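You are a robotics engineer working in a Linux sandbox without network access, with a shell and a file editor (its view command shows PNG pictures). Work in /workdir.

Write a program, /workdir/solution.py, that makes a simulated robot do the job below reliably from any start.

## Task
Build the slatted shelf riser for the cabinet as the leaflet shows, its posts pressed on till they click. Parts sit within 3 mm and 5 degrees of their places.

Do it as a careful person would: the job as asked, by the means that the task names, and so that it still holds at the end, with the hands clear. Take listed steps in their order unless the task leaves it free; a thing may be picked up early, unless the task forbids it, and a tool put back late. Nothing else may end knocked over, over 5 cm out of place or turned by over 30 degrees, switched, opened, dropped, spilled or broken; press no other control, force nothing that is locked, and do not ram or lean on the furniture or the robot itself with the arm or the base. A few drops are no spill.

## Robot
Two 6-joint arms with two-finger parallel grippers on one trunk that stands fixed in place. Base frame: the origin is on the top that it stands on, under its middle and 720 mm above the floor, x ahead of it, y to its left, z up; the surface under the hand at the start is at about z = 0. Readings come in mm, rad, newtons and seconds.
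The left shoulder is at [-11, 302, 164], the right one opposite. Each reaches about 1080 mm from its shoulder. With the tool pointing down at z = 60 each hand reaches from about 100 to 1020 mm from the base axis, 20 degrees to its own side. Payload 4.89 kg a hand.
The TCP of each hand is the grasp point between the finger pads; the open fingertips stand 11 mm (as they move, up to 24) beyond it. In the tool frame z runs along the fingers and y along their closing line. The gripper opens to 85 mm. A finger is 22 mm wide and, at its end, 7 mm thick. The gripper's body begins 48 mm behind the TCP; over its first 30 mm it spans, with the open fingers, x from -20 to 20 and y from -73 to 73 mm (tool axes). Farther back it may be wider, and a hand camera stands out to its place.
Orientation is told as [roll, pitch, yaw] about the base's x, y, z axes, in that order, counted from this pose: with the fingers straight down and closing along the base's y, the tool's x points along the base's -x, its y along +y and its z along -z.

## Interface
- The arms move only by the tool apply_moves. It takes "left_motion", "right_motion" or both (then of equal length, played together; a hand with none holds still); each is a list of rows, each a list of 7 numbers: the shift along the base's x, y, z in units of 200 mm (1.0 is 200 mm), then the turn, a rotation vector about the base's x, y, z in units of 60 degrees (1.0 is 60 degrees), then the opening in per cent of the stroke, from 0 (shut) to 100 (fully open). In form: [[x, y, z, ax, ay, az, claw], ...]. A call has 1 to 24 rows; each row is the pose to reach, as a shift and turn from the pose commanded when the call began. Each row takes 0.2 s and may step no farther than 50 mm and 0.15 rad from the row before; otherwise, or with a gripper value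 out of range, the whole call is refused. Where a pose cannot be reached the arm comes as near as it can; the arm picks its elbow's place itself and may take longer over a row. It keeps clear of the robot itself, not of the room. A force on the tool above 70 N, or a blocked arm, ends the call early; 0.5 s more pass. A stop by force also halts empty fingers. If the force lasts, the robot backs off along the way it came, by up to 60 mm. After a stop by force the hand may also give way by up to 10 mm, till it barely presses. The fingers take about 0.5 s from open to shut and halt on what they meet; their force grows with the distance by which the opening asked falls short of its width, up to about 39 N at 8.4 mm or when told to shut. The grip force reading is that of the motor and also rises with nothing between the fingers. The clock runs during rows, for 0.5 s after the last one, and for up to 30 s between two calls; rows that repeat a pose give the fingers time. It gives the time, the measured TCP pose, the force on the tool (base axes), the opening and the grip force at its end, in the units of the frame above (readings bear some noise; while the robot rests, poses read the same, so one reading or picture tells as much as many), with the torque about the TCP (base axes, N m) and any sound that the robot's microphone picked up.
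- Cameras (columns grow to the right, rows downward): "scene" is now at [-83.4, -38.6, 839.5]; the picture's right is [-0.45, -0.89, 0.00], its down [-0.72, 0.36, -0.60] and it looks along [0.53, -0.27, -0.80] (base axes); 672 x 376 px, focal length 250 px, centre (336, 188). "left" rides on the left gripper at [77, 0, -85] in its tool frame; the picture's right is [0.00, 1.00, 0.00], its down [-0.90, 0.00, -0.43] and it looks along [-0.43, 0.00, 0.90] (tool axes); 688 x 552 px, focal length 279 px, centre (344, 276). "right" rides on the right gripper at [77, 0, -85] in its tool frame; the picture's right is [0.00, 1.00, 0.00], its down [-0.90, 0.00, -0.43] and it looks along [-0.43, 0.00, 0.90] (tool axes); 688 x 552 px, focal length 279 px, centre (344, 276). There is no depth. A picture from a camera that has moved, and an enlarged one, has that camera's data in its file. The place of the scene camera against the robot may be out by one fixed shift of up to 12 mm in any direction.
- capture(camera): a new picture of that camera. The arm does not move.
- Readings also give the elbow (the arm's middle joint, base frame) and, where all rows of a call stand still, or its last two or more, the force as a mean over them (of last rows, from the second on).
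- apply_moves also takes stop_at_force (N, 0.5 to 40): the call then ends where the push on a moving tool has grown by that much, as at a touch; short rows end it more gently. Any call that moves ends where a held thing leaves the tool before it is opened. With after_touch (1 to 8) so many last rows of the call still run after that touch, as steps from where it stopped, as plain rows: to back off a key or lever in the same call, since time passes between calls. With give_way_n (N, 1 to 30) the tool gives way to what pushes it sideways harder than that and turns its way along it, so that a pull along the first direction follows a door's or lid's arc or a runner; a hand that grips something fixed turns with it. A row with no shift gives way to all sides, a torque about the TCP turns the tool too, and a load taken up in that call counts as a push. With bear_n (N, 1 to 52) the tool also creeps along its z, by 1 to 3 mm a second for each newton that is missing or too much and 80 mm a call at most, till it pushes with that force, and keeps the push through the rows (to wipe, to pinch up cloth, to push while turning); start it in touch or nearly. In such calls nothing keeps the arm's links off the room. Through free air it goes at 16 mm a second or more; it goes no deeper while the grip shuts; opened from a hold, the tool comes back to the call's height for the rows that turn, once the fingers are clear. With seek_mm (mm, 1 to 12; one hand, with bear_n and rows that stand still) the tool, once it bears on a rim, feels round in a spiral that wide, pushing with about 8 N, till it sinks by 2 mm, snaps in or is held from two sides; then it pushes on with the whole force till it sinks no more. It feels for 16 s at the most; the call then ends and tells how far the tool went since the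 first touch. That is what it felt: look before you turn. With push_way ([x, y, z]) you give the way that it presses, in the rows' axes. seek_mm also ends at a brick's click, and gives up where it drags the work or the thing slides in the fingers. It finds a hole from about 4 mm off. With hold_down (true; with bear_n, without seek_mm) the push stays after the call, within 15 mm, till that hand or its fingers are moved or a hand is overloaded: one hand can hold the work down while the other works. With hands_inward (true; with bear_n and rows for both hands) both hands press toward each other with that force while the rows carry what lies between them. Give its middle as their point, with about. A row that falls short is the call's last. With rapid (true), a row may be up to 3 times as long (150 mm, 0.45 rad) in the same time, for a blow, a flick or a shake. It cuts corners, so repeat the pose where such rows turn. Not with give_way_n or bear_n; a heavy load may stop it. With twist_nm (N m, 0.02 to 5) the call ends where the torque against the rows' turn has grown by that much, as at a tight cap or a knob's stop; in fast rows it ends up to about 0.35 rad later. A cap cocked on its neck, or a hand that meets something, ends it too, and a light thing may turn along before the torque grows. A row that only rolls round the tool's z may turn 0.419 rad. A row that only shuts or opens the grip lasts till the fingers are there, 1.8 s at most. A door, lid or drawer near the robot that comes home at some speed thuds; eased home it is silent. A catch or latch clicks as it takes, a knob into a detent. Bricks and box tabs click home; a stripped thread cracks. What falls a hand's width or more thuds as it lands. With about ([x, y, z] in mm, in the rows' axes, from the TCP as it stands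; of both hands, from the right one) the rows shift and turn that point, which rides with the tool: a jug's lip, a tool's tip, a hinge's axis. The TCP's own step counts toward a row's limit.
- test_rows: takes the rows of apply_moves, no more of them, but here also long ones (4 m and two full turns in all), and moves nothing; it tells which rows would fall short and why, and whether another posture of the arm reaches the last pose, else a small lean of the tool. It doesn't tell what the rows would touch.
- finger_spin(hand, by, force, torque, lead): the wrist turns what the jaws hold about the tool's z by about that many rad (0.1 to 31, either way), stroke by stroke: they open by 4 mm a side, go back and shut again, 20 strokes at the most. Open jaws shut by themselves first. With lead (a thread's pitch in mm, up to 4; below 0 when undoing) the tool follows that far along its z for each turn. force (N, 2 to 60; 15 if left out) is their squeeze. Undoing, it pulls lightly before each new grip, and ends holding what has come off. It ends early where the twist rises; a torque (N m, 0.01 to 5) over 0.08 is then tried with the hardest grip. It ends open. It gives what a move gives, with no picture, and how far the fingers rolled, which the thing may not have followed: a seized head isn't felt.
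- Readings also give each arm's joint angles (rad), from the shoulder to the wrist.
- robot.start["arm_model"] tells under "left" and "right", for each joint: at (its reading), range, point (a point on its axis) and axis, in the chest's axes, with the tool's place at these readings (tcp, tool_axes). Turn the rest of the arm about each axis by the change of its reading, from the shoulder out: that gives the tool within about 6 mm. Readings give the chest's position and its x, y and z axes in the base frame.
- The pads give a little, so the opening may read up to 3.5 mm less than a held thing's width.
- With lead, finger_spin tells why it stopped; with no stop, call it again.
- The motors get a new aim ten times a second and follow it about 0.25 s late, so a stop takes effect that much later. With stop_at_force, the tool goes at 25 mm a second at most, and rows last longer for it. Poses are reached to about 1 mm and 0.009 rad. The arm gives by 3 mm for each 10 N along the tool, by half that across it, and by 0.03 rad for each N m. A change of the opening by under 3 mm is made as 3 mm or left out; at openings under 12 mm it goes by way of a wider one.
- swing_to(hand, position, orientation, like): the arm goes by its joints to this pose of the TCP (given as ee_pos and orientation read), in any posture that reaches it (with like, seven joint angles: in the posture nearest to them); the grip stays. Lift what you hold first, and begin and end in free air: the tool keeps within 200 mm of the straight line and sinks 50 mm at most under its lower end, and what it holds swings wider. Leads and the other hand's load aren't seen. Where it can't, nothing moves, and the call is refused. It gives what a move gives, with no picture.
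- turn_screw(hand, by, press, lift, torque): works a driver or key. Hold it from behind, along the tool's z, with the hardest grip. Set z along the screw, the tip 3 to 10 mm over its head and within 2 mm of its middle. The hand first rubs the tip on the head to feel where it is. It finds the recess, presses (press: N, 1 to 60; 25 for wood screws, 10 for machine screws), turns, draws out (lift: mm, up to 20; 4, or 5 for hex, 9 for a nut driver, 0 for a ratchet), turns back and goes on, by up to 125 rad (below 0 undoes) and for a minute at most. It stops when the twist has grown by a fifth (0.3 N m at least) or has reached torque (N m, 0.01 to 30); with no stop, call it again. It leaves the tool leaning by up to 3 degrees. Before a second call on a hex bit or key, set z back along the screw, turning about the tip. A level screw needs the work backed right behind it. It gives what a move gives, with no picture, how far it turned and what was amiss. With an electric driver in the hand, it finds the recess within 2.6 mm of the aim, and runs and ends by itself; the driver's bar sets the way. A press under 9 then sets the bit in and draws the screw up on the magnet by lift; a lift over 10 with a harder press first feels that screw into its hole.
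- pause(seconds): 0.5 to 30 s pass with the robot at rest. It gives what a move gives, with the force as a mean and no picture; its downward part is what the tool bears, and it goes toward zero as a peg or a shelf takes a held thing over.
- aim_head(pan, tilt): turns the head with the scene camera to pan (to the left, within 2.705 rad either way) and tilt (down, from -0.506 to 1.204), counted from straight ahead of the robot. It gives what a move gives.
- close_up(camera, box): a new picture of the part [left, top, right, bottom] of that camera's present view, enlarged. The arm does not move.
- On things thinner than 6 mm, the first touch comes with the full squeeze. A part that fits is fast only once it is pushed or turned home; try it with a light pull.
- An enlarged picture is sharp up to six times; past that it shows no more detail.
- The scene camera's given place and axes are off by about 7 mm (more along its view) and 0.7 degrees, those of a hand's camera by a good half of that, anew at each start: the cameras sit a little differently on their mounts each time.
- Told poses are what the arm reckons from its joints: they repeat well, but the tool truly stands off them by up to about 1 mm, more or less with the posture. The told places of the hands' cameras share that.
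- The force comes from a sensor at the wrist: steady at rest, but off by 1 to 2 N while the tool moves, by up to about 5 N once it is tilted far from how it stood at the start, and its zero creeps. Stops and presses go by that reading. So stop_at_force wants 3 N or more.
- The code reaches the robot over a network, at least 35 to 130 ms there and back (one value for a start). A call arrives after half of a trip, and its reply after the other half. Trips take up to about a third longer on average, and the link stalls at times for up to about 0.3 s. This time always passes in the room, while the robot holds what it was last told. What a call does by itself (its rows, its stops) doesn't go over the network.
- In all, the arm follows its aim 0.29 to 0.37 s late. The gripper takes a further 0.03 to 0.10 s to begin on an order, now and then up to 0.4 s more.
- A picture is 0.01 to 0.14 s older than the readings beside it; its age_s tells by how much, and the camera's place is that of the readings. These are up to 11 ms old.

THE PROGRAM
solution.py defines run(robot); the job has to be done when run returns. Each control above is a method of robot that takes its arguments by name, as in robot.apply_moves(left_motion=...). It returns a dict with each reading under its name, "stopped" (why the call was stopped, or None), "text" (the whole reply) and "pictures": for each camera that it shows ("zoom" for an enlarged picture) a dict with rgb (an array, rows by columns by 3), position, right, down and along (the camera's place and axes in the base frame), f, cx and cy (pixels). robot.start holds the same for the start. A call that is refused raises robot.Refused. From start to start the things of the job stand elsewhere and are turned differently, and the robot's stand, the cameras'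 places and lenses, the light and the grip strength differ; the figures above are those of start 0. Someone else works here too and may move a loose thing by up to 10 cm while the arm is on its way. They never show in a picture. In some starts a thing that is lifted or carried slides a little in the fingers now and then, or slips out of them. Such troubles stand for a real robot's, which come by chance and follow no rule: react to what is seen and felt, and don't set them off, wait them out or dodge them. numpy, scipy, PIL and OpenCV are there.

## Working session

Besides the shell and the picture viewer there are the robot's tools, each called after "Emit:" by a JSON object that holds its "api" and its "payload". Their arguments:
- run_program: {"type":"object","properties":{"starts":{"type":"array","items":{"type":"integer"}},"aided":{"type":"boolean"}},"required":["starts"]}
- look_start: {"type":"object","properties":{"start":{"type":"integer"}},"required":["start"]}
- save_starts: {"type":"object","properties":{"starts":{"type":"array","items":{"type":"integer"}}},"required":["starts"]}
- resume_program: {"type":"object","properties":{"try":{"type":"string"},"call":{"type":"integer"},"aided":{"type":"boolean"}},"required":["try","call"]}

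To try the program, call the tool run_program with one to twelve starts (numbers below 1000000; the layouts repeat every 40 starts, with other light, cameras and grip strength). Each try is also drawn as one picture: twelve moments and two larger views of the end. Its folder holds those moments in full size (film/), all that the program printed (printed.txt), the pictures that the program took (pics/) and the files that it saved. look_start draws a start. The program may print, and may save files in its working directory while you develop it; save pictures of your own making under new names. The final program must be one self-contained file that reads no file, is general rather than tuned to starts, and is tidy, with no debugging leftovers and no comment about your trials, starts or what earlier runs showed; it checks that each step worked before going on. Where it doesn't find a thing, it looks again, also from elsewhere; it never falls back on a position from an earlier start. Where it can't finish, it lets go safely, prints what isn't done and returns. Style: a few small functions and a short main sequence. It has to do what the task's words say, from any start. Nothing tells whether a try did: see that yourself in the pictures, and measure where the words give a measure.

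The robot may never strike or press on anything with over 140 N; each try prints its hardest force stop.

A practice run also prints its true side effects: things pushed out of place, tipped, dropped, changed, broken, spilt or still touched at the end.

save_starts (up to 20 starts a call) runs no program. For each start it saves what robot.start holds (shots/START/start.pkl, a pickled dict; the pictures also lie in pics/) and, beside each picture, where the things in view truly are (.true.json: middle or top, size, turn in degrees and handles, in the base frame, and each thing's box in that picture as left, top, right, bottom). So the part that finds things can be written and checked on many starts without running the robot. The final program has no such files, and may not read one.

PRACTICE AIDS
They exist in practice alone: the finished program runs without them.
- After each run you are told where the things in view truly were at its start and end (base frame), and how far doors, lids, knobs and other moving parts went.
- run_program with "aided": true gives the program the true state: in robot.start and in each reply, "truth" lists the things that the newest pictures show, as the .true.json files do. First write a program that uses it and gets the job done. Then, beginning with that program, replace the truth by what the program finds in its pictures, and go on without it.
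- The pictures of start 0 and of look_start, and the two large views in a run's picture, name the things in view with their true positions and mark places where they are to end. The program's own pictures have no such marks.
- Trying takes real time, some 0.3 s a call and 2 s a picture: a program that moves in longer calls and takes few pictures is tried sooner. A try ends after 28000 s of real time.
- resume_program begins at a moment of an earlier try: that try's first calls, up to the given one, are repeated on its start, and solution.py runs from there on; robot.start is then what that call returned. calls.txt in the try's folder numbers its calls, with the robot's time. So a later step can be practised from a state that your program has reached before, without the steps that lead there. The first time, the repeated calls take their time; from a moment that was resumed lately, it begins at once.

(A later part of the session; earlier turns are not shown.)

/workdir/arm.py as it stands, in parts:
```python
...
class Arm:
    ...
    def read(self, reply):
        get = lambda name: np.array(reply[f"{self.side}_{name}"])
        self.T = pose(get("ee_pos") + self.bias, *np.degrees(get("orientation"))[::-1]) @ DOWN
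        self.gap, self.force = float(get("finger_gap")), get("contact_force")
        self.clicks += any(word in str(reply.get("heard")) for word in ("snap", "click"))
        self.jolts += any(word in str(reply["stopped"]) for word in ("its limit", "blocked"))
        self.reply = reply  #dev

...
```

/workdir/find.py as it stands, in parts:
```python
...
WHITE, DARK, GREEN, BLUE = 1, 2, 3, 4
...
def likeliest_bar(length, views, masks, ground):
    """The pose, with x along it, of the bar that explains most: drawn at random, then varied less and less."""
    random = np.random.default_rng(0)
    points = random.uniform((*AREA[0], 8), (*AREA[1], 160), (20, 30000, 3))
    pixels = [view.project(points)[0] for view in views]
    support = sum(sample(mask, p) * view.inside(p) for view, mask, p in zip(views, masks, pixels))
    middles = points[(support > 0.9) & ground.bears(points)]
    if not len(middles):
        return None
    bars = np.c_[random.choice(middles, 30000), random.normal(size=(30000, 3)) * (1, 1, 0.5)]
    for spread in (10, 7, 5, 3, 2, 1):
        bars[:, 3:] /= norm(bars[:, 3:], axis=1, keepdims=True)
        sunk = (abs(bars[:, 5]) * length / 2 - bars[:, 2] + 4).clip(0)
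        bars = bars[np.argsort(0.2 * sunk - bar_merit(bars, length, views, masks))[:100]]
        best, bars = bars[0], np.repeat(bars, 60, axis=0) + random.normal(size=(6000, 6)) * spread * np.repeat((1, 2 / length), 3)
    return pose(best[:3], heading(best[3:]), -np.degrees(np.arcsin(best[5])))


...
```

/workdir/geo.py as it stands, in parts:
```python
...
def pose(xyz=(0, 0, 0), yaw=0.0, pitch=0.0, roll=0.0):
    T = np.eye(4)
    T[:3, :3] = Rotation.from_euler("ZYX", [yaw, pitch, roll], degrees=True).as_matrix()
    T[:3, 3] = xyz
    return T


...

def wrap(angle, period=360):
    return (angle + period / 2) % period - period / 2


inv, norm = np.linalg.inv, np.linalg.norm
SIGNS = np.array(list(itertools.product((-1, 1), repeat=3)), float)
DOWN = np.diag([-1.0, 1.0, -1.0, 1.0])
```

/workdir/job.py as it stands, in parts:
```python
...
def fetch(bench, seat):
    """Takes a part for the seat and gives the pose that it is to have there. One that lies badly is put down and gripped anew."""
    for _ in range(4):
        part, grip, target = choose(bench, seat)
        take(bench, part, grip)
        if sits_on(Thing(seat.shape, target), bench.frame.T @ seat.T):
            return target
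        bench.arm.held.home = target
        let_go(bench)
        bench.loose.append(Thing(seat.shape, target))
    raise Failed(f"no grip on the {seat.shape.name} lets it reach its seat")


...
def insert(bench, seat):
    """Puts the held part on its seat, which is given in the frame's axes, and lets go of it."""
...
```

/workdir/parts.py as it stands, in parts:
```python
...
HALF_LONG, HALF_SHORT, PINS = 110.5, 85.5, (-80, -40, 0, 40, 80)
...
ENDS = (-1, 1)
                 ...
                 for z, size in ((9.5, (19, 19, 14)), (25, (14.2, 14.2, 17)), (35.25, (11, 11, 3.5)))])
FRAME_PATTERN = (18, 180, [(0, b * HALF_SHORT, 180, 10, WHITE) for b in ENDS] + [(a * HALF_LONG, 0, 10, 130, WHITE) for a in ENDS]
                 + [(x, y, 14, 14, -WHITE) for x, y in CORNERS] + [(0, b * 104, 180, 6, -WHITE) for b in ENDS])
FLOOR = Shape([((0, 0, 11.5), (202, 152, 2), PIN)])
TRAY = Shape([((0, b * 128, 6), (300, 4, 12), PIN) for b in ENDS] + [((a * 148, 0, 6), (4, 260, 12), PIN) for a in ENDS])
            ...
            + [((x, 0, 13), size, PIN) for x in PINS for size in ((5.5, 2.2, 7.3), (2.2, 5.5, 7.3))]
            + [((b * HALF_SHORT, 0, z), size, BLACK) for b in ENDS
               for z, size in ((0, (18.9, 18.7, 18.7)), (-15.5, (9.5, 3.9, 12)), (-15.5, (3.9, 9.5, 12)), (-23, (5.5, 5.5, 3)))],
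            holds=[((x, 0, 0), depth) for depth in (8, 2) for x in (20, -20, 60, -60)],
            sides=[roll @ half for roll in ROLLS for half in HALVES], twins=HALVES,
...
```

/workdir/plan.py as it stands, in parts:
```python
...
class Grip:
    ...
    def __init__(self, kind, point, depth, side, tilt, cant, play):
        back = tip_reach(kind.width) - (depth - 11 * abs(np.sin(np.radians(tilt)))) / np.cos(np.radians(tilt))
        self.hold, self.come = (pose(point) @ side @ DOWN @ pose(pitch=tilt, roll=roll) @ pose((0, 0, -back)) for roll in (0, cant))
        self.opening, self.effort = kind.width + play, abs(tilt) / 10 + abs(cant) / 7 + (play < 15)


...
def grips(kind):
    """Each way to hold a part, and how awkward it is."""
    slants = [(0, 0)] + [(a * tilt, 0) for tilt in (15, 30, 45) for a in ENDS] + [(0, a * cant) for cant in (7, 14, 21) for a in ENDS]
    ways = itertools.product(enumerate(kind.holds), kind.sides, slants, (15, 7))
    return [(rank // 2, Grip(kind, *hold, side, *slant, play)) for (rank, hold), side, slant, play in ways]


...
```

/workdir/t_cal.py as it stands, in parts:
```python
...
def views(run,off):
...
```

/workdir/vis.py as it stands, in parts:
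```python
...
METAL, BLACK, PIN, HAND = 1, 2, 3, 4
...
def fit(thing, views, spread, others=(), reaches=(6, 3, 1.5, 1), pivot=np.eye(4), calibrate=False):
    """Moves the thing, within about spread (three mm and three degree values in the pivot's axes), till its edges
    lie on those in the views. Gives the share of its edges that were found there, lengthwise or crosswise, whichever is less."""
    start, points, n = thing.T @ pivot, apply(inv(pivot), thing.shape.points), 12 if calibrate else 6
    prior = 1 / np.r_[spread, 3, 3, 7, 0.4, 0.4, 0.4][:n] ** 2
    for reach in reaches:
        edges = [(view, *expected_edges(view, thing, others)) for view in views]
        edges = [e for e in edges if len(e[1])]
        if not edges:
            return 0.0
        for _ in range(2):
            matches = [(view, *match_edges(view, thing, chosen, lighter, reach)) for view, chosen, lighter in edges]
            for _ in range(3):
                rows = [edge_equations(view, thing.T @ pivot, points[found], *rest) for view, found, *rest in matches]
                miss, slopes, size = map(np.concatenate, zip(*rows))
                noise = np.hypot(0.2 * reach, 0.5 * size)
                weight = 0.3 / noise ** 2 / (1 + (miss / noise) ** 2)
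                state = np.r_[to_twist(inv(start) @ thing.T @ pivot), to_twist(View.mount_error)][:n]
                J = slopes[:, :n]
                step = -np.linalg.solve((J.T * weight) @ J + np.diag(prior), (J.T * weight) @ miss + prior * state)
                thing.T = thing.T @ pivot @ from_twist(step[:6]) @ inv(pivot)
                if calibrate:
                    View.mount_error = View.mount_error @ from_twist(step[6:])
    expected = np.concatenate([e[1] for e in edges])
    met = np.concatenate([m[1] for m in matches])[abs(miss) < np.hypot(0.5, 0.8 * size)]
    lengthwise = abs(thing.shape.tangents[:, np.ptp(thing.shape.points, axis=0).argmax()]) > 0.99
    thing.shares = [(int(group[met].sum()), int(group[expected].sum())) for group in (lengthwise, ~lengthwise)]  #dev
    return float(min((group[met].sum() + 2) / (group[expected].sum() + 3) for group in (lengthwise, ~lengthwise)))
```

Emit:
{"api": "run_program", "payload": {"starts": [21,23,25,27,30,32,35,38,46,49]}}

```text
start 21: the program ran to its end; ended at 332 s after 204 calls; force stops 0; side effects: none; picture: runs/031_start21/film.png
truly, at the start (base frame, mm): riser frame middle [385.0, -465.0, 19.0], turned -178.0 degrees; side rail middle [305.0, -814.0, 29.0], turned -104.0 degrees; side rail middle [340.0, -941.0, 24.0], turned -66.0 degrees; slat middle [324.0, -119.0, 19.0], turned -2.0 degrees; slat middle [323.0, -166.0, 19.0], turned -2.0 degrees; slat middle [321.0, -213.0, 19.0], turned -2.0 degrees; slat middle [319.0, -260.0, 19.0], turned -2.0 degrees; slat middle [318.0, -307.0, 19.0], turned -2.0 degrees; corner post middle [288.0, -680.0, 54.0], turned -104.0 degrees; corner post middle [273.0, -738.0, 54.0], turned -104.0 degrees; corner post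 middle [385.0, -705.0, 54.0], turned -104.0 degrees; corner post middle [370.0, -763.0, 54.0], turned -104.0 degrees; parts tray middle [321.0, -213.0, 7.0], turned -92.0 degrees; parts tray middle [314.0, -780.0, 11.0], turned -104.0 degrees; yellow t-shirt middle [182.0, 100.0, 22.0], its own corners (two of the hem, then the upper outer ends) [[131.0, 77.0, 3.0], [186.0, 106.0, 2.0], [214.0, 38.0, 1.0], [138.0, 215.0, 1.0]], the middle of its top edge [227.0, 135.0, 2.0], 22% lying open
truly, at the end (base frame, mm): riser frame middle [397.0, -466.0, 19.0], turned 177.0 degrees; side rail middle [305.0, -814.0, 29.0], turned -104.0 degrees; side rail middle [340.0, -941.0, 24.0], turned -66.0 degrees; slat middle [324.0, -119.0, 19.0], turned -2.0 degrees; slat middle [323.0, -166.0, 19.0], turned -2.0 degrees; slat middle [321.0, -213.0, 19.0], turned -2.0 degrees; slat middle [319.0, -260.0, 19.0], turned -2.0 degrees; slat middle [318.0, -307.0, 19.0], turned -2.0 degrees; corner post middle [290.0, -376.0, 67.0], turned 177.0 degrees; corner post middle [503.0, -556.0, 67.0], turned -93.0 degrees; corner post middle [511.0, -386.0, 67.0], turned -93.0 degrees; corner post middle [282.0, -546.0, 67.0], turned -93.0 degrees; leaflet middle [625.0, -485.0, 133.0], turned -90.0 degrees; parts tray middle [314.0, -780.0, 11.0], turned -104.0 degrees; parts tray middle [321.0, -213.0, 7.0], turned -92.0 degrees
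truly, parts that move: spice box left front ear turns from 90 (shut) to 0 (open) degrees: -0 at the start, -0 to -0 on the way, -0 at the end; spice box left side turns from 90 (shut) to 0 (open) degrees: -0 at the start, -0 to -0 on the way, -0 at the end; spice box left back ear turns from 90 (shut) to 0 (open) degrees: 0 at the start, 0 to 0 on the way, 0 at the end; spice box left lid wing turns from 90 (shut) to 0 (open) degrees: 0 at the start, 0 to 0 on the way, 0 at the end
Looking again: dropped on purpose.
The riser is built.

start 23: the program ran to its end; ended at 315 s after 189 calls; force stops 0; side effects: none; picture: runs/031_start23/film.png
truly, at the start (base frame, mm): riser frame middle [339.0, -450.0, 19.0], turned -95.0 degrees; side rail middle [355.0, -813.0, 29.0], turned 98.0 degrees; side rail middle [317.0, -893.0, 22.0], turned 83.0 degrees; slat middle [308.0, -65.0, 19.0], turned 3.0 degrees; slat middle [310.0, -112.0, 19.0], turned 3.0 degrees; slat middle [313.0, -159.0, 19.0], turned 3.0 degrees; slat middle [315.0, -206.0, 19.0], turned 3.0 degrees; slat middle [318.0, -253.0, 19.0], turned 3.0 degrees; corner post middle [290.0, -640.0, 54.0], turned -90.0 degrees; corner post middle [290.0, -700.0, 54.0], turned -90.0 degrees; corner post middle [390.0, -640.0, 54.0], turned -90.0 degrees; corner post middle [390.0, -700.0, 54.0], turned -90.0 degrees; parts tray middle [340.0, -730.0, 11.0], turned -90.0 degrees; parts tray middle [313.0, -159.0, 7.0], turned -87.0 degrees
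truly, at the end (base frame, mm): riser frame middle [393.0, -449.0, 19.0], turned -96.0 degrees; side rail middle [355.0, -813.0, 29.0], turned 98.0 degrees; side rail middle [317.0, -893.0, 22.0], turned 83.0 degrees; slat middle [308.0, -65.0, 19.0], turned 3.0 degrees; slat middle [310.0, -112.0, 19.0], turned 3.0 degrees; slat middle [313.0, -159.0, 19.0], turned 3.0 degrees; slat middle [315.0, -206.0, 19.0], turned 3.0 degrees; slat middle [318.0, -253.0, 19.0], turned 3.0 degrees; corner post middle [319.0, -330.0, 67.0], turned 174.0 degrees; corner post middle [467.0, -568.0, 67.0], turned -96.0 degrees; corner post middle [490.0, -348.0, 67.0], turned -96.0 degrees; corner post middle [297.0, -550.0, 67.0], turned -96.0 degrees; leaflet middle [628.0, -457.0, 133.0], turned -88.0 degrees; parts tray middle [340.0, -730.0, 11.0], turned -90.0 degrees; yellow t-shirt middle [182.0, 150.0, 22.0], its own corners (two of the hem, then the upper outer ends) [[131.0, 127.0, 3.0], [186.0, 156.0, 2.0], [214.0, 88.0, 1.0], [138.0, 265.0, 1.0]], the middle of its top edge [227.0, 185.0, 2.0], 22% lying open; parts tray middle [313.0, -159.0, 7.0], turned -87.0 degrees
Looking again: dropped on purpose.
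The riser is built.

start 25: the program ran to its end; ended at 320 s after 184 calls; force stops 0; side effects: none; picture: runs/031_start25/film.png
truly, at the start (base frame, mm): riser frame middle [340.0, -550.0, 19.0], turned -90.0 degrees; side rail middle [328.0, -865.0, 29.0], turned -89.0 degrees; side rail middle [308.0, -953.0, 25.0], turned 130.0 degrees; slat middle [336.0, -177.0, 19.0], turned -3.0 degrees; slat middle [334.0, -224.0, 19.0], turned -3.0 degrees; slat middle [331.0, -271.0, 19.0], turned -3.0 degrees; slat middle [329.0, -317.0, 19.0], turned -3.0 degrees; slat middle [327.0, -364.0, 19.0], turned -3.0 degrees; corner post middle [277.0, -740.0, 54.0], turned -89.0 degrees; corner post middle [278.0, -800.0, 54.0], turned -89.0 degrees; corner post middle [377.0, -739.0, 54.0], turned -89.0 degrees; corner post middle [378.0, -799.0, 54.0], turned -89.0 degrees; parts tray middle [328.0, -830.0, 11.0], turned -89.0 degrees; yellow t-shirt middle [182.0, 50.0, 22.0], its own corners (two of the hem, then the upper outer ends) [[131.0, 27.0, 3.0], [186.0, 56.0, 2.0], [214.0, -12.0, 1.0], [138.0, 165.0, 1.0]], the middle of its top edge [227.0, 85.0, 2.0], 22% lying open; parts tray middle [331.0, -271.0, 7.0], turned -93.0 degrees
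truly, at the end (base frame, mm): riser frame middle [378.0, -552.0, 19.0], turned -89.0 degrees; side rail middle [334.0, -865.0, 29.0], turned -88.0 degrees; side rail middle [308.0, -953.0, 25.0], turned 129.0 degrees; slat middle [336.0, -177.0, 19.0], turned -3.0 degrees; slat middle [334.0, -224.0, 19.0], turned -3.0 degrees; slat middle [331.0, -271.0, 19.0], turned -3.0 degrees; slat middle [329.0, -317.0, 19.0], turned -3.0 degrees; slat middle [327.0, -364.0, 19.0], turned -3.0 degrees; corner post middle [465.0, -661.0, 67.0], turned -89.0 degrees; corner post middle [292.0, -443.0, 67.0], turned -89.0 degrees; corner post middle [463.0, -440.0, 67.0], turned -89.0 degrees; corner post middle [294.0, -664.0, 67.0], turned -90.0 degrees; leaflet middle [620.0, -486.0, 133.0], turned -90.0 degrees; parts tray middle [328.0, -830.0, 11.0], turned -89.0 degrees; parts tray middle [331.0, -271.0, 7.0], turned -93.0 degrees
truly, parts that move: spice box front wall turns from 90 (shut) to 0 (open) degrees: -0 at the start, -0 to -0 on the way, -0 at the end; spice box inner wall turns from 90 (shut) to 0 (open) degrees: 0 at the start, 0 to 0 on the way, 0 at the end; spice box back wall turns from 90 (shut) to 0 (open) degrees: -0 at the start, -0 to -0 on the way, -0 at the end; spice box lid turns from 90 (shut) to 0 (open) degrees: 0 at the start, 0 to 0 on the way, 0 at the end
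Looking again: dropped on purpose.
The riser is built.

start 27: the program ran to its end; ended at 285 s after 175 calls; force stops 0; side effects: none; picture: runs/031_start27/film.png
truly, at the start (base frame, mm): riser frame middle [293.0, -449.0, 19.0], turned 96.0 degrees; side rail middle [196.0, -890.0, 22.0], turned -77.0 degrees; side rail middle [336.0, -709.0, 26.0], turned 2.0 degrees; slat middle [211.0, -64.0, 19.0], turned 6.0 degrees; slat middle [217.0, -111.0, 19.0], turned 6.0 degrees; slat middle [222.0, -158.0, 19.0], turned 6.0 degrees; slat middle [227.0, -204.0, 19.0], turned 6.0 degrees; slat middle [232.0, -251.0, 19.0], turned 6.0 degrees; corner post middle [191.0, -637.0, 54.0], turned -89.0 degrees; corner post middle [192.0, -697.0, 54.0], turned -89.0 degrees; corner post middle [291.0, -635.0, 54.0], turned -89.0 degrees; corner post middle [292.0, -695.0, 54.0], turned -89.0 degrees; parts tray middle [242.0, -726.0, 11.0], turned -89.0 degrees; parts tray middle [222.0, -158.0, 7.0], turned -84.0 degrees
truly, at the end (base frame, mm): riser frame middle [338.0, -410.0, 19.0], turned 90.0 degrees; side rail middle [196.0, -890.0, 22.0], turned -77.0 degrees; side rail middle [336.0, -709.0, 26.0], turned 2.0 degrees; slat middle [211.0, -64.0, 19.0], turned 6.0 degrees; slat middle [217.0, -111.0, 19.0], turned 6.0 degrees; slat middle [222.0, -158.0, 19.0], turned 6.0 degrees; slat middle [227.0, -204.0, 19.0], turned 6.0 degrees; slat middle [232.0, -251.0, 19.0], turned 6.0 degrees; corner post middle [424.0, -299.0, 67.0], turned -90.0 degrees; corner post middle [423.0, -520.0, 67.0], turned -90.0 degrees; corner post middle [252.0, -520.0, 67.0], turned -90.0 degrees; corner post middle [253.0, -299.0, 67.0],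 turned -90.0 degrees; leaflet middle [535.0, -478.0, 133.0], turned -90.0 degrees; parts tray middle [242.0, -726.0, 11.0], turned -89.0 degrees; parts tray middle [222.0, -158.0, 7.0], turned -84.0 degrees
Looking again: dropped on purpose.
The riser is built.

start 30: the program ran to its end; ended at 339 s after 211 calls; force stops 0; side effects: none; picture: runs/031_start30/film.png
truly, at the start (base frame, mm): riser frame middle [333.0, -438.0, 19.0], turned -89.0 degrees; side rail middle [407.0, -769.0, 27.0], turned 97.0 degrees; side rail middle [227.0, -822.0, 26.0], turned 84.0 degrees; slat middle [340.0, -76.0, 19.0], turned 0.0 degrees; slat middle [340.0, -123.0, 19.0], turned 0.0 degrees; slat middle [340.0, -170.0, 19.0], turned 0.0 degrees; slat middle [340.0, -217.0, 19.0], turned 0.0 degrees; slat middle [340.0, -264.0, 19.0], turned 0.0 degrees; corner post middle [281.0, -631.0, 54.0], turned -91.0 degrees; corner post middle [279.0, -691.0, 54.0], turned -91.0 degrees; corner post middle [381.0, -633.0, 54.0], turned -91.0 degrees; corner post middle [379.0, -693.0, 54.0], turned -91.0 degrees; leaflet middle [611.0, -453.0, 133.0], turned -92.0 degrees; parts tray middle [328.0, -722.0, 11.0], turned -91.0 degrees; parts tray middle [340.0, -170.0, 7.0], turned -90.0 degrees
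truly, at the end (base frame, mm): riser frame middle [391.0, -451.0, 19.0], turned -88.0 degrees; side rail middle [407.0, -769.0, 27.0], turned 97.0 degrees; side rail middle [227.0, -822.0, 26.0], turned 84.0 degrees; slat middle [340.0, -76.0, 19.0], turned 0.0 degrees; slat middle [340.0, -123.0, 19.0], turned 0.0 degrees; slat middle [340.0, -170.0, 19.0], turned 0.0 degrees; slat middle [340.0, -217.0, 19.0], turned 0.0 degrees; slat middle [340.0, -264.0, 19.0], turned 0.0 degrees; corner post middle [481.0, -559.0, 67.0], turned -88.0 degrees; corner post middle [473.0, -338.0, 67.0], turned -88.0 degrees; corner post middle [302.0, -344.0, 67.0], turned -178.0 degrees; corner post middle [310.0, -565.0, 67.0], turned -88.0 degrees; leaflet middle [611.0, -453.0, 133.0], turned -92.0 degrees; parts tray middle [328.0, -722.0, 11.0], turned -91.0 degrees; parts tray middle [340.0, -170.0, 7.0], turned -90.0 degrees; yellow t-shirt middle [182.0, 150.0, 22.0], its own corners (two of the hem, then the upper outer ends) [[131.0, 127.0, 3.0], [186.0, 156.0, 2.0], [214.0, 88.0, 1.0], [138.0, 265.0, 1.0]], the middle of its top edge [227.0, 185.0, 2.0], 22% lying open
Looking again: dropped on purpose.
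The riser is built.

start 32: the program ran to its end; ended at 367 s after 220 calls; force stops 0; side effects: none; picture: runs/031_start32/film.png
truly, at the start (base frame, mm): riser frame middle [336.0, -455.0, 19.0], turned -90.0 degrees; side rail middle [408.0, -783.0, 26.0], turned -75.0 degrees; side rail middle [340.0, -894.0, 24.0], turned -60.0 degrees; slat middle [322.0, -85.0, 19.0], turned 1.0 degrees; slat middle [322.0, -132.0, 19.0], turned 1.0 degrees; slat middle [323.0, -179.0, 19.0], turned 1.0 degrees; slat middle [323.0, -226.0, 19.0], turned 1.0 degrees; slat middle [324.0, -273.0, 19.0], turned 1.0 degrees; corner post middle [262.0, -645.0, 54.0], turned -89.0 degrees; corner post middle [263.0, -705.0, 54.0], turned -89.0 degrees; corner post middle [362.0, -643.0, 54.0], turned -89.0 degrees; corner post middle [363.0, -703.0, 54.0], turned -89.0 degrees; parts tray middle [323.0, -179.0, 7.0], turned -89.0 degrees; parts tray middle [313.0, -734.0, 11.0], turned -89.0 degrees; yellow t-shirt middle [182.0, 150.0, 22.0], its own corners (two of the hem, then the upper outer ends) [[131.0, 127.0, 3.0], [186.0, 156.0, 2.0], [214.0, 88.0, 1.0], [138.0, 265.0, 1.0]], the middle of its top edge [227.0, 185.0, 2.0], 22% lying open
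truly, at the end (base frame, mm): riser frame middle [384.0, -464.0, 19.0], turned -94.0 degrees; side rail middle [408.0, -783.0, 26.0], turned -75.0 degrees; side rail middle [340.0, -894.0, 24.0], turned -60.0 degrees; slat middle [322.0, -85.0, 19.0], turned 1.0 degrees; slat middle [322.0, -132.0, 19.0], turned 1.0 degrees; slat middle [323.0, -179.0, 19.0], turned 1.0 degrees; slat middle [323.0, -226.0, 19.0], turned 1.0 degrees; slat middle [324.0, -273.0, 19.0], turned 1.0 degrees; corner post middle [462.0, -580.0, 67.0], turned -94.0 degrees; corner post middle [478.0, -360.0, 67.0], turned -94.0 degrees; corner post middle [307.0, -348.0, 67.0], turned 176.0 degrees; corner post middle [291.0, -568.0, 67.0], turned -94.0 degrees; leaflet middle [610.0, -420.0, 133.0], turned -89.0 degrees; parts tray middle [313.0, -734.0, 11.0], turned -89.0 degrees; parts tray middle [323.0, -179.0, 7.0], turned -89.0 degrees; yellow t-shirt middle [182.0, 150.0, 22.0], its own corners (two of the hem, then the upper outer ends) [[131.0, 127.0, 3.0], [186.0, 156.0, 2.0], [214.0, 88.0, 1.0], [138.0, 265.0, 1.0]], the middle of its top edge [227.0, 185.0, 2.0], 22% lying open
Looking again: the frame has moved.
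Looking again: dropped on purpose.
The riser is built.

start 35: the program ran to its end; ended at 303 s after 184 calls; force stops 0; side effects: none; picture: runs/031_start35/film.png
truly, at the start (base frame, mm): riser frame middle [340.0, -450.0, 19.0], turned -90.0 degrees; side rail middle [334.0, -763.0, 29.0], turned -86.0 degrees; side rail middle [429.0, -822.0, 27.0], turned -95.0 degrees; slat middle [319.0, -71.0, 19.0], turned 0.0 degrees; slat middle [319.0, -118.0, 19.0], turned 0.0 degrees; slat middle [319.0, -165.0, 19.0], turned 0.0 degrees; slat middle [319.0, -212.0, 19.0], turned 0.0 degrees; slat middle [319.0, -259.0, 19.0], turned 0.0 degrees; corner post middle [275.0, -642.0, 54.0], turned -86.0 degrees; corner post middle [280.0, -701.0, 54.0], turned -86.0 degrees; corner post middle [375.0, -635.0, 54.0], turned -86.0 degrees; corner post middle [379.0, -694.0, 54.0], turned -86.0 degrees; leaflet middle [620.0, -416.0, 133.0], turned -90.0 degrees; parts tray middle [319.0, -165.0, 7.0], turned -90.0 degrees; parts tray middle [332.0, -728.0, 11.0], turned -86.0 degrees; yellow t-shirt middle [182.0, 150.0, 22.0], its own corners (two of the hem, then the upper outer ends) [[131.0, 127.0, 3.0], [186.0, 156.0, 2.0], [214.0, 88.0, 1.0], [138.0, 265.0, 1.0]], the middle of its top edge [227.0, 185.0, 2.0], 22% lying open
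truly, at the end (base frame, mm): riser frame middle [391.0, -455.0, 19.0], turned -89.0 degrees; side rail middle [334.0, -763.0, 29.0], turned -86.0 degrees; side rail middle [429.0, -822.0, 27.0], turned -95.0 degrees; slat middle [319.0, -71.0, 19.0], turned 0.0 degrees; slat middle [319.0, -118.0, 19.0], turned 0.0 degrees; slat middle [319.0, -165.0, 19.0], turned 0.0 degrees; slat middle [319.0, -212.0, 19.0], turned 0.0 degrees; slat middle [319.0, -259.0, 19.0], turned 0.0 degrees; corner post middle [478.0, -564.0, 67.0], turned -89.0 degrees; corner post middle [475.0, -343.0, 67.0], turned -90.0 degrees; corner post middle [307.0, -567.0, 67.0], turned -90.0 degrees; corner post middle [304.0, -346.0, 67.0], turned 1.0 degrees; leaflet middle [620.0, -416.0, 133.0], turned -90.0 degrees; parts tray middle [332.0, -728.0, 11.0], turned -86.0 degrees; parts tray middle [319.0, -165.0, 7.0], turned -90.0 degrees; yellow t-shirt middle [182.0, 150.0, 22.0], its own corners (two of the hem, then the upper outer ends) [[131.0, 127.0, 3.0], [186.0, 156.0, 2.0], [214.0, 88.0, 1.0], [138.0, 265.0, 1.0]], the middle of its top edge [227.0, 185.0, 2.0], 22% lying open
Looking again: dropped on purpose.
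The riser is built.

start 38: the program ran to its end; ended at 314 s after 186 calls; force stops 0; side effects: none; picture: runs/031_start38/film.png
truly, at the start (base frame, mm): riser frame middle [358.0, -453.0, 19.0], turned -99.0 degrees; side rail middle [340.0, -765.0, 29.0], turned -90.0 degrees; side rail middle [340.0, -820.0, 29.0], turned -90.0 degrees; slat middle [330.0, -66.0, 19.0], turned 1.0 degrees; slat middle [331.0, -113.0, 19.0], turned 1.0 degrees; slat middle [332.0, -160.0, 19.0], turned 1.0 degrees; slat middle [333.0, -207.0, 19.0], turned 1.0 degrees; slat middle [334.0, -254.0, 19.0], turned 1.0 degrees; corner post middle [290.0, -640.0, 54.0], turned -90.0 degrees; corner post middle [290.0, -700.0, 54.0], turned -90.0 degrees; corner post middle [390.0, -640.0, 54.0], turned -90.0 degrees; corner post middle [390.0, -700.0, 54.0], turned -90.0 degrees; parts tray middle [332.0, -160.0, 7.0], turned -89.0 degrees; parts tray middle [340.0, -730.0, 11.0], turned -90.0 degrees; leaflet middle [610.0, -391.0, 133.0], turned -91.0 degrees; yellow t-shirt middle [182.0, 150.0, 22.0], its own corners (two of the hem, then the upper outer ends) [[131.0, 127.0, 3.0], [186.0, 156.0, 2.0], [214.0, 88.0, 1.0], [138.0, 265.0, 1.0]], the middle of its top edge [227.0, 185.0, 2.0], 22% lying open
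truly, at the end (base frame, mm): riser frame middle [392.0, -452.0, 19.0], turned -99.0 degrees; side rail middle [340.0, -765.0, 29.0], turned -90.0 degrees; side rail middle [340.0, -820.0, 29.0], turned -90.0 degrees; slat middle [330.0, -66.0, 19.0], turned 1.0 degrees; slat middle [331.0, -113.0, 19.0], turned 1.0 degrees; slat middle [332.0, -160.0, 19.0], turned 1.0 degrees; slat middle [333.0, -207.0, 19.0], turned 1.0 degrees; slat middle [334.0, -254.0, 19.0], turned 1.0 degrees; corner post middle [459.0, -575.0, 67.0], turned -99.0 degrees; corner post middle [494.0, -356.0, 67.0], turned -99.0 degrees; corner post middle [325.0, -329.0, 67.0], turned 171.0 degrees; corner post middle [290.0, -548.0, 67.0], turned -99.0 degrees; leaflet middle [610.0, -391.0, 133.0], turned -91.0 degrees; parts tray middle [340.0, -730.0, 11.0], turned -90.0 degrees; parts tray middle [332.0, -160.0, 7.0], turned -89.0 degrees; yellow t-shirt middle [182.0, 150.0, 22.0], its own corners (two of the hem, then the upper outer ends) [[131.0, 127.0, 3.0], [186.0, 156.0, 2.0], [214.0, 88.0, 1.0], [138.0, 265.0, 1.0]], the middle of its top edge [227.0, 185.0, 2.0], 22% lying open
Looking again: dropped on purpose.
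The riser is built.

start 46: the program ran to its end; ended at 341 s after 213 calls; force stops 0; side effects: none; picture: runs/031_start46/film.png
truly, at the start (base frame, mm): riser frame middle [290.0, -450.0, 19.0], turned -90.0 degrees; side rail middle [268.0, -757.0, 29.0], turned -91.0 degrees; side rail middle [221.0, -868.0, 22.0], turned -97.0 degrees; slat middle [263.0, -61.0, 19.0], turned 4.0 degrees; slat middle [266.0, -107.0, 19.0], turned 4.0 degrees; slat middle [269.0, -154.0, 19.0], turned 4.0 degrees; slat middle [272.0, -201.0, 19.0], turned 4.0 degrees; slat middle [275.0, -248.0, 19.0], turned 4.0 degrees; corner post middle [221.0, -631.0, 54.0], turned -91.0 degrees; corner post middle [219.0, -691.0, 54.0], turned -91.0 degrees; corner post middle [321.0, -633.0, 54.0], turned -91.0 degrees; corner post middle [319.0, -693.0, 54.0], turned -91.0 degrees; leaflet middle [572.0, -418.0, 133.0], turned -87.0 degrees; parts tray middle [269.0, -154.0, 7.0], turned -86.0 degrees; parts tray middle [269.0, -722.0, 11.0], turned -91.0 degrees
truly, at the end (base frame, mm): riser frame middle [370.0, -461.0, 19.0], turned -86.0 degrees; side rail middle [268.0, -757.0, 29.0], turned -91.0 degrees; slat middle [263.0, -61.0, 19.0], turned 4.0 degrees; slat middle [266.0, -107.0, 19.0], turned 4.0 degrees; slat middle [269.0, -154.0, 19.0], turned 4.0 degrees; slat middle [272.0, -201.0, 19.0], turned 4.0 degrees; slat middle [275.0, -248.0, 19.0], turned 4.0 degrees; corner post middle [278.0, -356.0, 67.0], turned -176.0 degrees; corner post middle [462.0, -566.0, 67.0], turned -86.0 degrees; corner post middle [449.0, -345.0, 67.0], turned -87.0 degrees; corner post middle [292.0, -577.0, 67.0], turned -86.0 degrees; leaflet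 middle [572.0, -418.0, 133.0], turned -87.0 degrees; parts tray middle [269.0, -722.0, 11.0], turned -91.0 degrees; parts tray middle [269.0, -154.0, 7.0], turned -86.0 degrees
Looking again: dropped on purpose.
The riser is built.

start 49: the program ran to its end; ended at 283 s after 163 calls; force stops 0; side effects: none; picture: runs/031_start49/film.png
truly, at the start (base frame, mm): riser frame middle [330.0, -456.0, 19.0], turned -88.0 degrees; side rail middle [340.0, -765.0, 29.0], turned -90.0 degrees; side rail middle [265.0, -873.0, 22.0], turned 81.0 degrees; slat middle [297.0, -71.0, 19.0], turned 3.0 degrees; slat middle [300.0, -118.0, 19.0], turned 3.0 degrees; slat middle [302.0, -165.0, 19.0], turned 3.0 degrees; slat middle [305.0, -212.0, 19.0], turned 3.0 degrees; slat middle [308.0, -258.0, 19.0], turned 3.0 degrees; corner post middle [290.0, -640.0, 54.0], turned -90.0 degrees; corner post middle [290.0, -700.0, 54.0], turned -90.0 degrees; corner post middle [390.0, -640.0, 54.0], turned -90.0 degrees; corner post middle [390.0, -700.0, 54.0], turned -90.0 degrees; parts tray middle [302.0, -165.0, 7.0], turned -87.0 degrees; parts tray middle [340.0, -730.0, 11.0], turned -90.0 degrees; yellow t-shirt middle [182.0, 150.0, 22.0], its own corners (two of the hem, then the upper outer ends) [[131.0, 127.0, 3.0], [186.0, 156.0, 2.0], [214.0, 88.0, 1.0], [138.0, 265.0, 1.0]], the middle of its top edge [227.0, 185.0, 2.0], 22% lying open
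truly, at the end (base frame, mm): riser frame middle [389.0, -458.0, 19.0], turned -87.0 degrees; side rail middle [340.0, -765.0, 29.0], turned -90.0 degrees; slat middle [297.0, -71.0, 19.0], turned 3.0 degrees; slat middle [300.0, -118.0, 19.0], turned 3.0 degrees; slat middle [302.0, -165.0, 19.0], turned 3.0 degrees; slat middle [305.0, -212.0, 19.0], turned 3.0 degrees; slat middle [308.0, -258.0, 19.0], turned 3.0 degrees; corner post middle [480.0, -563.0, 67.0], turned -87.0 degrees; corner post middle [468.0, -343.0, 67.0], turned -87.0 degrees; corner post middle [297.0, -352.0, 67.0], turned -87.0 degrees; corner post middle [310.0, -573.0, 67.0], turned -87.0 degrees; leaflet middle [608.0, -492.0, 133.0], turned -88.0 degrees; parts tray middle [340.0, -730.0, 11.0], turned -90.0 degrees; yellow t-shirt middle [182.0, 150.0, 22.0], its own corners (two of the hem, then the upper outer ends) [[131.0, 127.0, 3.0], [186.0, 156.0, 2.0], [214.0, 88.0, 1.0], [138.0, 265.0, 1.0]], the middle of its top edge [227.0, 185.0, 2.0], 22% lying open; parts tray middle [302.0, -165.0, 7.0], turned -87.0 degrees
Looking again: dropped on purpose.
The riser is built.
```

```bash
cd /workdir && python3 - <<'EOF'
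s=open('geo.py').read()
if not s.startswith('"""'):
    s='''"""Builds the slatted shelf riser with the right hand and its camera: four posts, two side rails, five slats.

Parts are found by their colours and measured by fitting their known shapes to the edges in the pictures.
Each is measured again in the hand, together with the frame under it, before it is lowered onto its seat.
"""
'''+s
    open('geo.py','w').write(s)
EOF
python3 build.py --final geo.py vis.py find.py parts.py arm.py plan.py job.py && python3 -m py_compile solution.py && python3 - <<'EOF'
import ast,re,collections
src=open('/workdir/solution.py').read(); t=ast.parse(src)
loads=collections.Counter(n.id for n in ast.walk(t) if isinstance(n,ast.Name) and isinstance(n.ctx,ast.Load))
attrs=collections.Counter(n.attr for n in ast.walk(t) if isinstance(n,ast.Attribute) and isinstance(n.ctx,ast.Load))
for n in ast.walk(t):
    if isinstance(n,(ast.FunctionDef,ast.ClassDef)) and not loads[n.name] and not attrs[n.name] and not n.name.startswith('__'): print('unused def',n.name)
    if isinstance(n,ast.Attribute) and isinstance(n.ctx,ast.Store) and not attrs[n.attr]: print('unused attr',n.attr)
for n in t.body:
    if isinstance(n,ast.Assign):
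        for m in ast.walk(n):
            if isinstance(m,ast.Name) and isinstance(m.ctx,ast.Store) and not loads[m.id]: print('unused global',m.id)
for f in ast.walk(t):
    if isinstance(f,ast.FunctionDef):
        L={n.id for n in ast.walk(f) if isinstance(n,ast.Name) and isinstance(n.ctx,ast.Load)}
        S={n.id for n in ast.walk(f) if isinstance(n,ast.Name) and isinstance(n.ctx,ast.Store)}|{a.arg for a in f.args.args}
        if S-L-{'_','self'}: print(f.name,'unused local',S-L-{'_','self'})
        if f.end_lineno-f.lineno>24: print('long',f.name,f.end_lineno-f.lineno)
for i,l in enumerate(src.split('\n'),1):
    if len(l)>128: print(i,len(l),l.strip()[:70])
EOF
grep -n "#" solution.py | grep -v "# -----" | cut -c1-150; grep -n "print(" solution.py
```

```text
unused def wrap
long fit 26
long match_pattern 25
long next_slide 25
249 129 lie on those in the views. Gives the share of its edges that were foun
390 130 best, bars = bars[0], np.repeat(bars, 60, axis=0) + random.normal(size
444 130 FRAME_PATTERN = (18, 180, [(0, b * HALF_SHORT, 180, 10, WHITE) for b i
476 129 for z, size in ((0, (18.9, 18.7, 18.7)), (-15.5, (9.5, 3.9, 12)), (-15
752 132 self.hold, self.come = (pose(point) @ side @ DOWN @ pose(pitch=tilt, r
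759 134 slants = [(0, 0)] + [(a * tilt, 0) for tilt in (15, 30, 45) for a in E
1115 130 """Takes a part for the seat and gives the pose that it is to have the
467:END_FOR_END = pose((0, 0, -3.5), roll=180)  # a post turned over, its tube where it was
487:# How a fallen post can be put down in the frame's middle for a new grip: standing, or else lying across the arm's reach.
501:# What shows a part from above, and the poses that it may have under that pattern.
506:# The length of a part that has fallen, and the poses that it may have along that bar.
560:TRAVEL_HEIGHT, WRIST_HEIGHT, LOAD_HEIGHT = 245, 350, 165  # under way: the TCP, the wrist, and what hangs lowest
561:WRIST_LENGTH, WRIST_OFFSET = 242, 134  # from the wrist's middle to the TCP and to the upper arm's plane
562:SHOULDER = [(radius * np.sin(angle), out, 163 - radius * np.cos(angle))  # the underside of its housing, at no pan
794:FOOT_ROOM = 108  # the least distance of the frame's spigots from the axis of the arm's foot
857:SURE, PLAUSIBLE = 0.5, 0.3  # shares of a thing's edges that the pictures must show
1187:        print("No click was heard from one post, though it was pressed as hard as is safe.")
1218:            print(f"Looking again: {trouble}.")
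1232:        print("The riser is built.")
1236:        print(f"Not finished: {trouble}. Still to put on: {', '.join(left)}.")
```

```bash
cd /workdir && python3 - <<'EOF'
def sub(f,a,b):
    s=open(f).read(); assert s.count(a)==1,(f,a); open(f,'w').write(s.replace(a,b))
sub('geo.py','''def wrap(angle, period=360):
    return (angle + period / 2) % period - period / 2


''','')
sub('vis.py','''    """Moves the thing, within about spread (three mm and three degree values in the pivot's axes), till its edges
    lie on those in the views. Gives the share of its edges that were found there, lengthwise or crosswise, whichever is less."""''',
'''    """Moves the thing, within about spread (three mm and three degree values in the pivot's axes), till its edges
    lie on those in the views. Gives the share of its edges found there, lengthwise or crosswise, whichever is less."""''')
sub('find.py','''        best, bars = bars[0], np.repeat(bars, 60, axis=0) + random.normal(size=(6000, 6)) * spread * np.repeat((1, 2 / length), 3)
''','''        best = bars[0]
        bars = np.repeat(bars, 60, axis=0) + random.normal(size=(6000, 6)) * spread * np.repeat((1, 2 / length), 3)
''')
sub('parts.py','''FRAME_PATTERN = (18, 180, [(0, b * HALF_SHORT, 180, 10, WHITE) for b in ENDS] + [(a * HALF_LONG, 0, 10, 130, WHITE) for a in ENDS]
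''','''FRAME_PATTERN = (18, 180, [(0, b * HALF_SHORT, 180, 10, WHITE) for b in ENDS]
                 + [(a * HALF_LONG, 0, 10, 130, WHITE) for a in ENDS]
''')
sub('parts.py','''            + [((b * HALF_SHORT, 0, z), size, BLACK) for b in ENDS
               for z, size in ((0, (18.9, 18.7, 18.7)), (-15.5, (9.5, 3.9, 12)), (-15.5, (3.9, 9.5, 12)), (-23, (5.5, 5.5, 3)))],
''','''            + [((b * HALF_SHORT, 0, z), size, BLACK) for b in ENDS for z, size in
               ((0, (18.9, 18.7, 18.7)), (-15.5, (9.5, 3.9, 12)), (-15.5, (3.9, 9.5, 12)), (-23, (5.5, 5.5, 3)))],
''')
sub('plan.py','''        self.hold, self.come = (pose(point) @ side @ DOWN @ pose(pitch=tilt, roll=roll) @ pose((0, 0, -back)) for roll in (0, cant))
''','''        self.hold, self.come = (pose(point) @ side @ DOWN @ pose(pitch=tilt, roll=roll) @ pose((0, 0, -back))
                                for roll in (0, cant))
''')
sub('plan.py','''    slants = [(0, 0)] + [(a * tilt, 0) for tilt in (15, 30, 45) for a in ENDS] + [(0, a * cant) for cant in (7, 14, 21) for a in ENDS]
''','''    slants = [(0, 0)] + [(a * tilt, 0) for tilt in (15, 30, 45) for a in ENDS]
    slants += [(0, a * cant) for cant in (7, 14, 21) for a in ENDS]
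''')
sub('job.py','''    """Takes a part for the seat and gives the pose that it is to have there. One that lies badly is put down and gripped anew."""''',
'''    """Takes a part for the seat and gives its pose there. One that lies badly is put down and gripped anew."""''')
sub('job.py','print("The riser is built.")','print("All parts of the riser sit in their places.")')
EOF
python3 build.py --final geo.py vis.py find.py parts.py arm.py plan.py job.py && python3 -m py_compile solution.py && (cd /tmp && python3 -c "
import sys; sys.path.insert(0,'/workdir'); import solution as S; print(len(S.grips(S.POST)), len(S.SEATS))") && diff <(cat old/final_v30.py) solution.py | grep -c '^[<>]' ; mkdir -p old/v32 && cp geo.py vis.py find.py parts.py arm.py plan.py job.py solution.py old/v32/; grep -n "open(\|pickle\|import " solution.py
```

```text
1872 11
31
6:import functools
7:import itertools
8:from contextlib import suppress
10:import cv2
11:import numpy as np
12:from scipy import ndimage
13:from scipy.spatial.transform import Rotation
```

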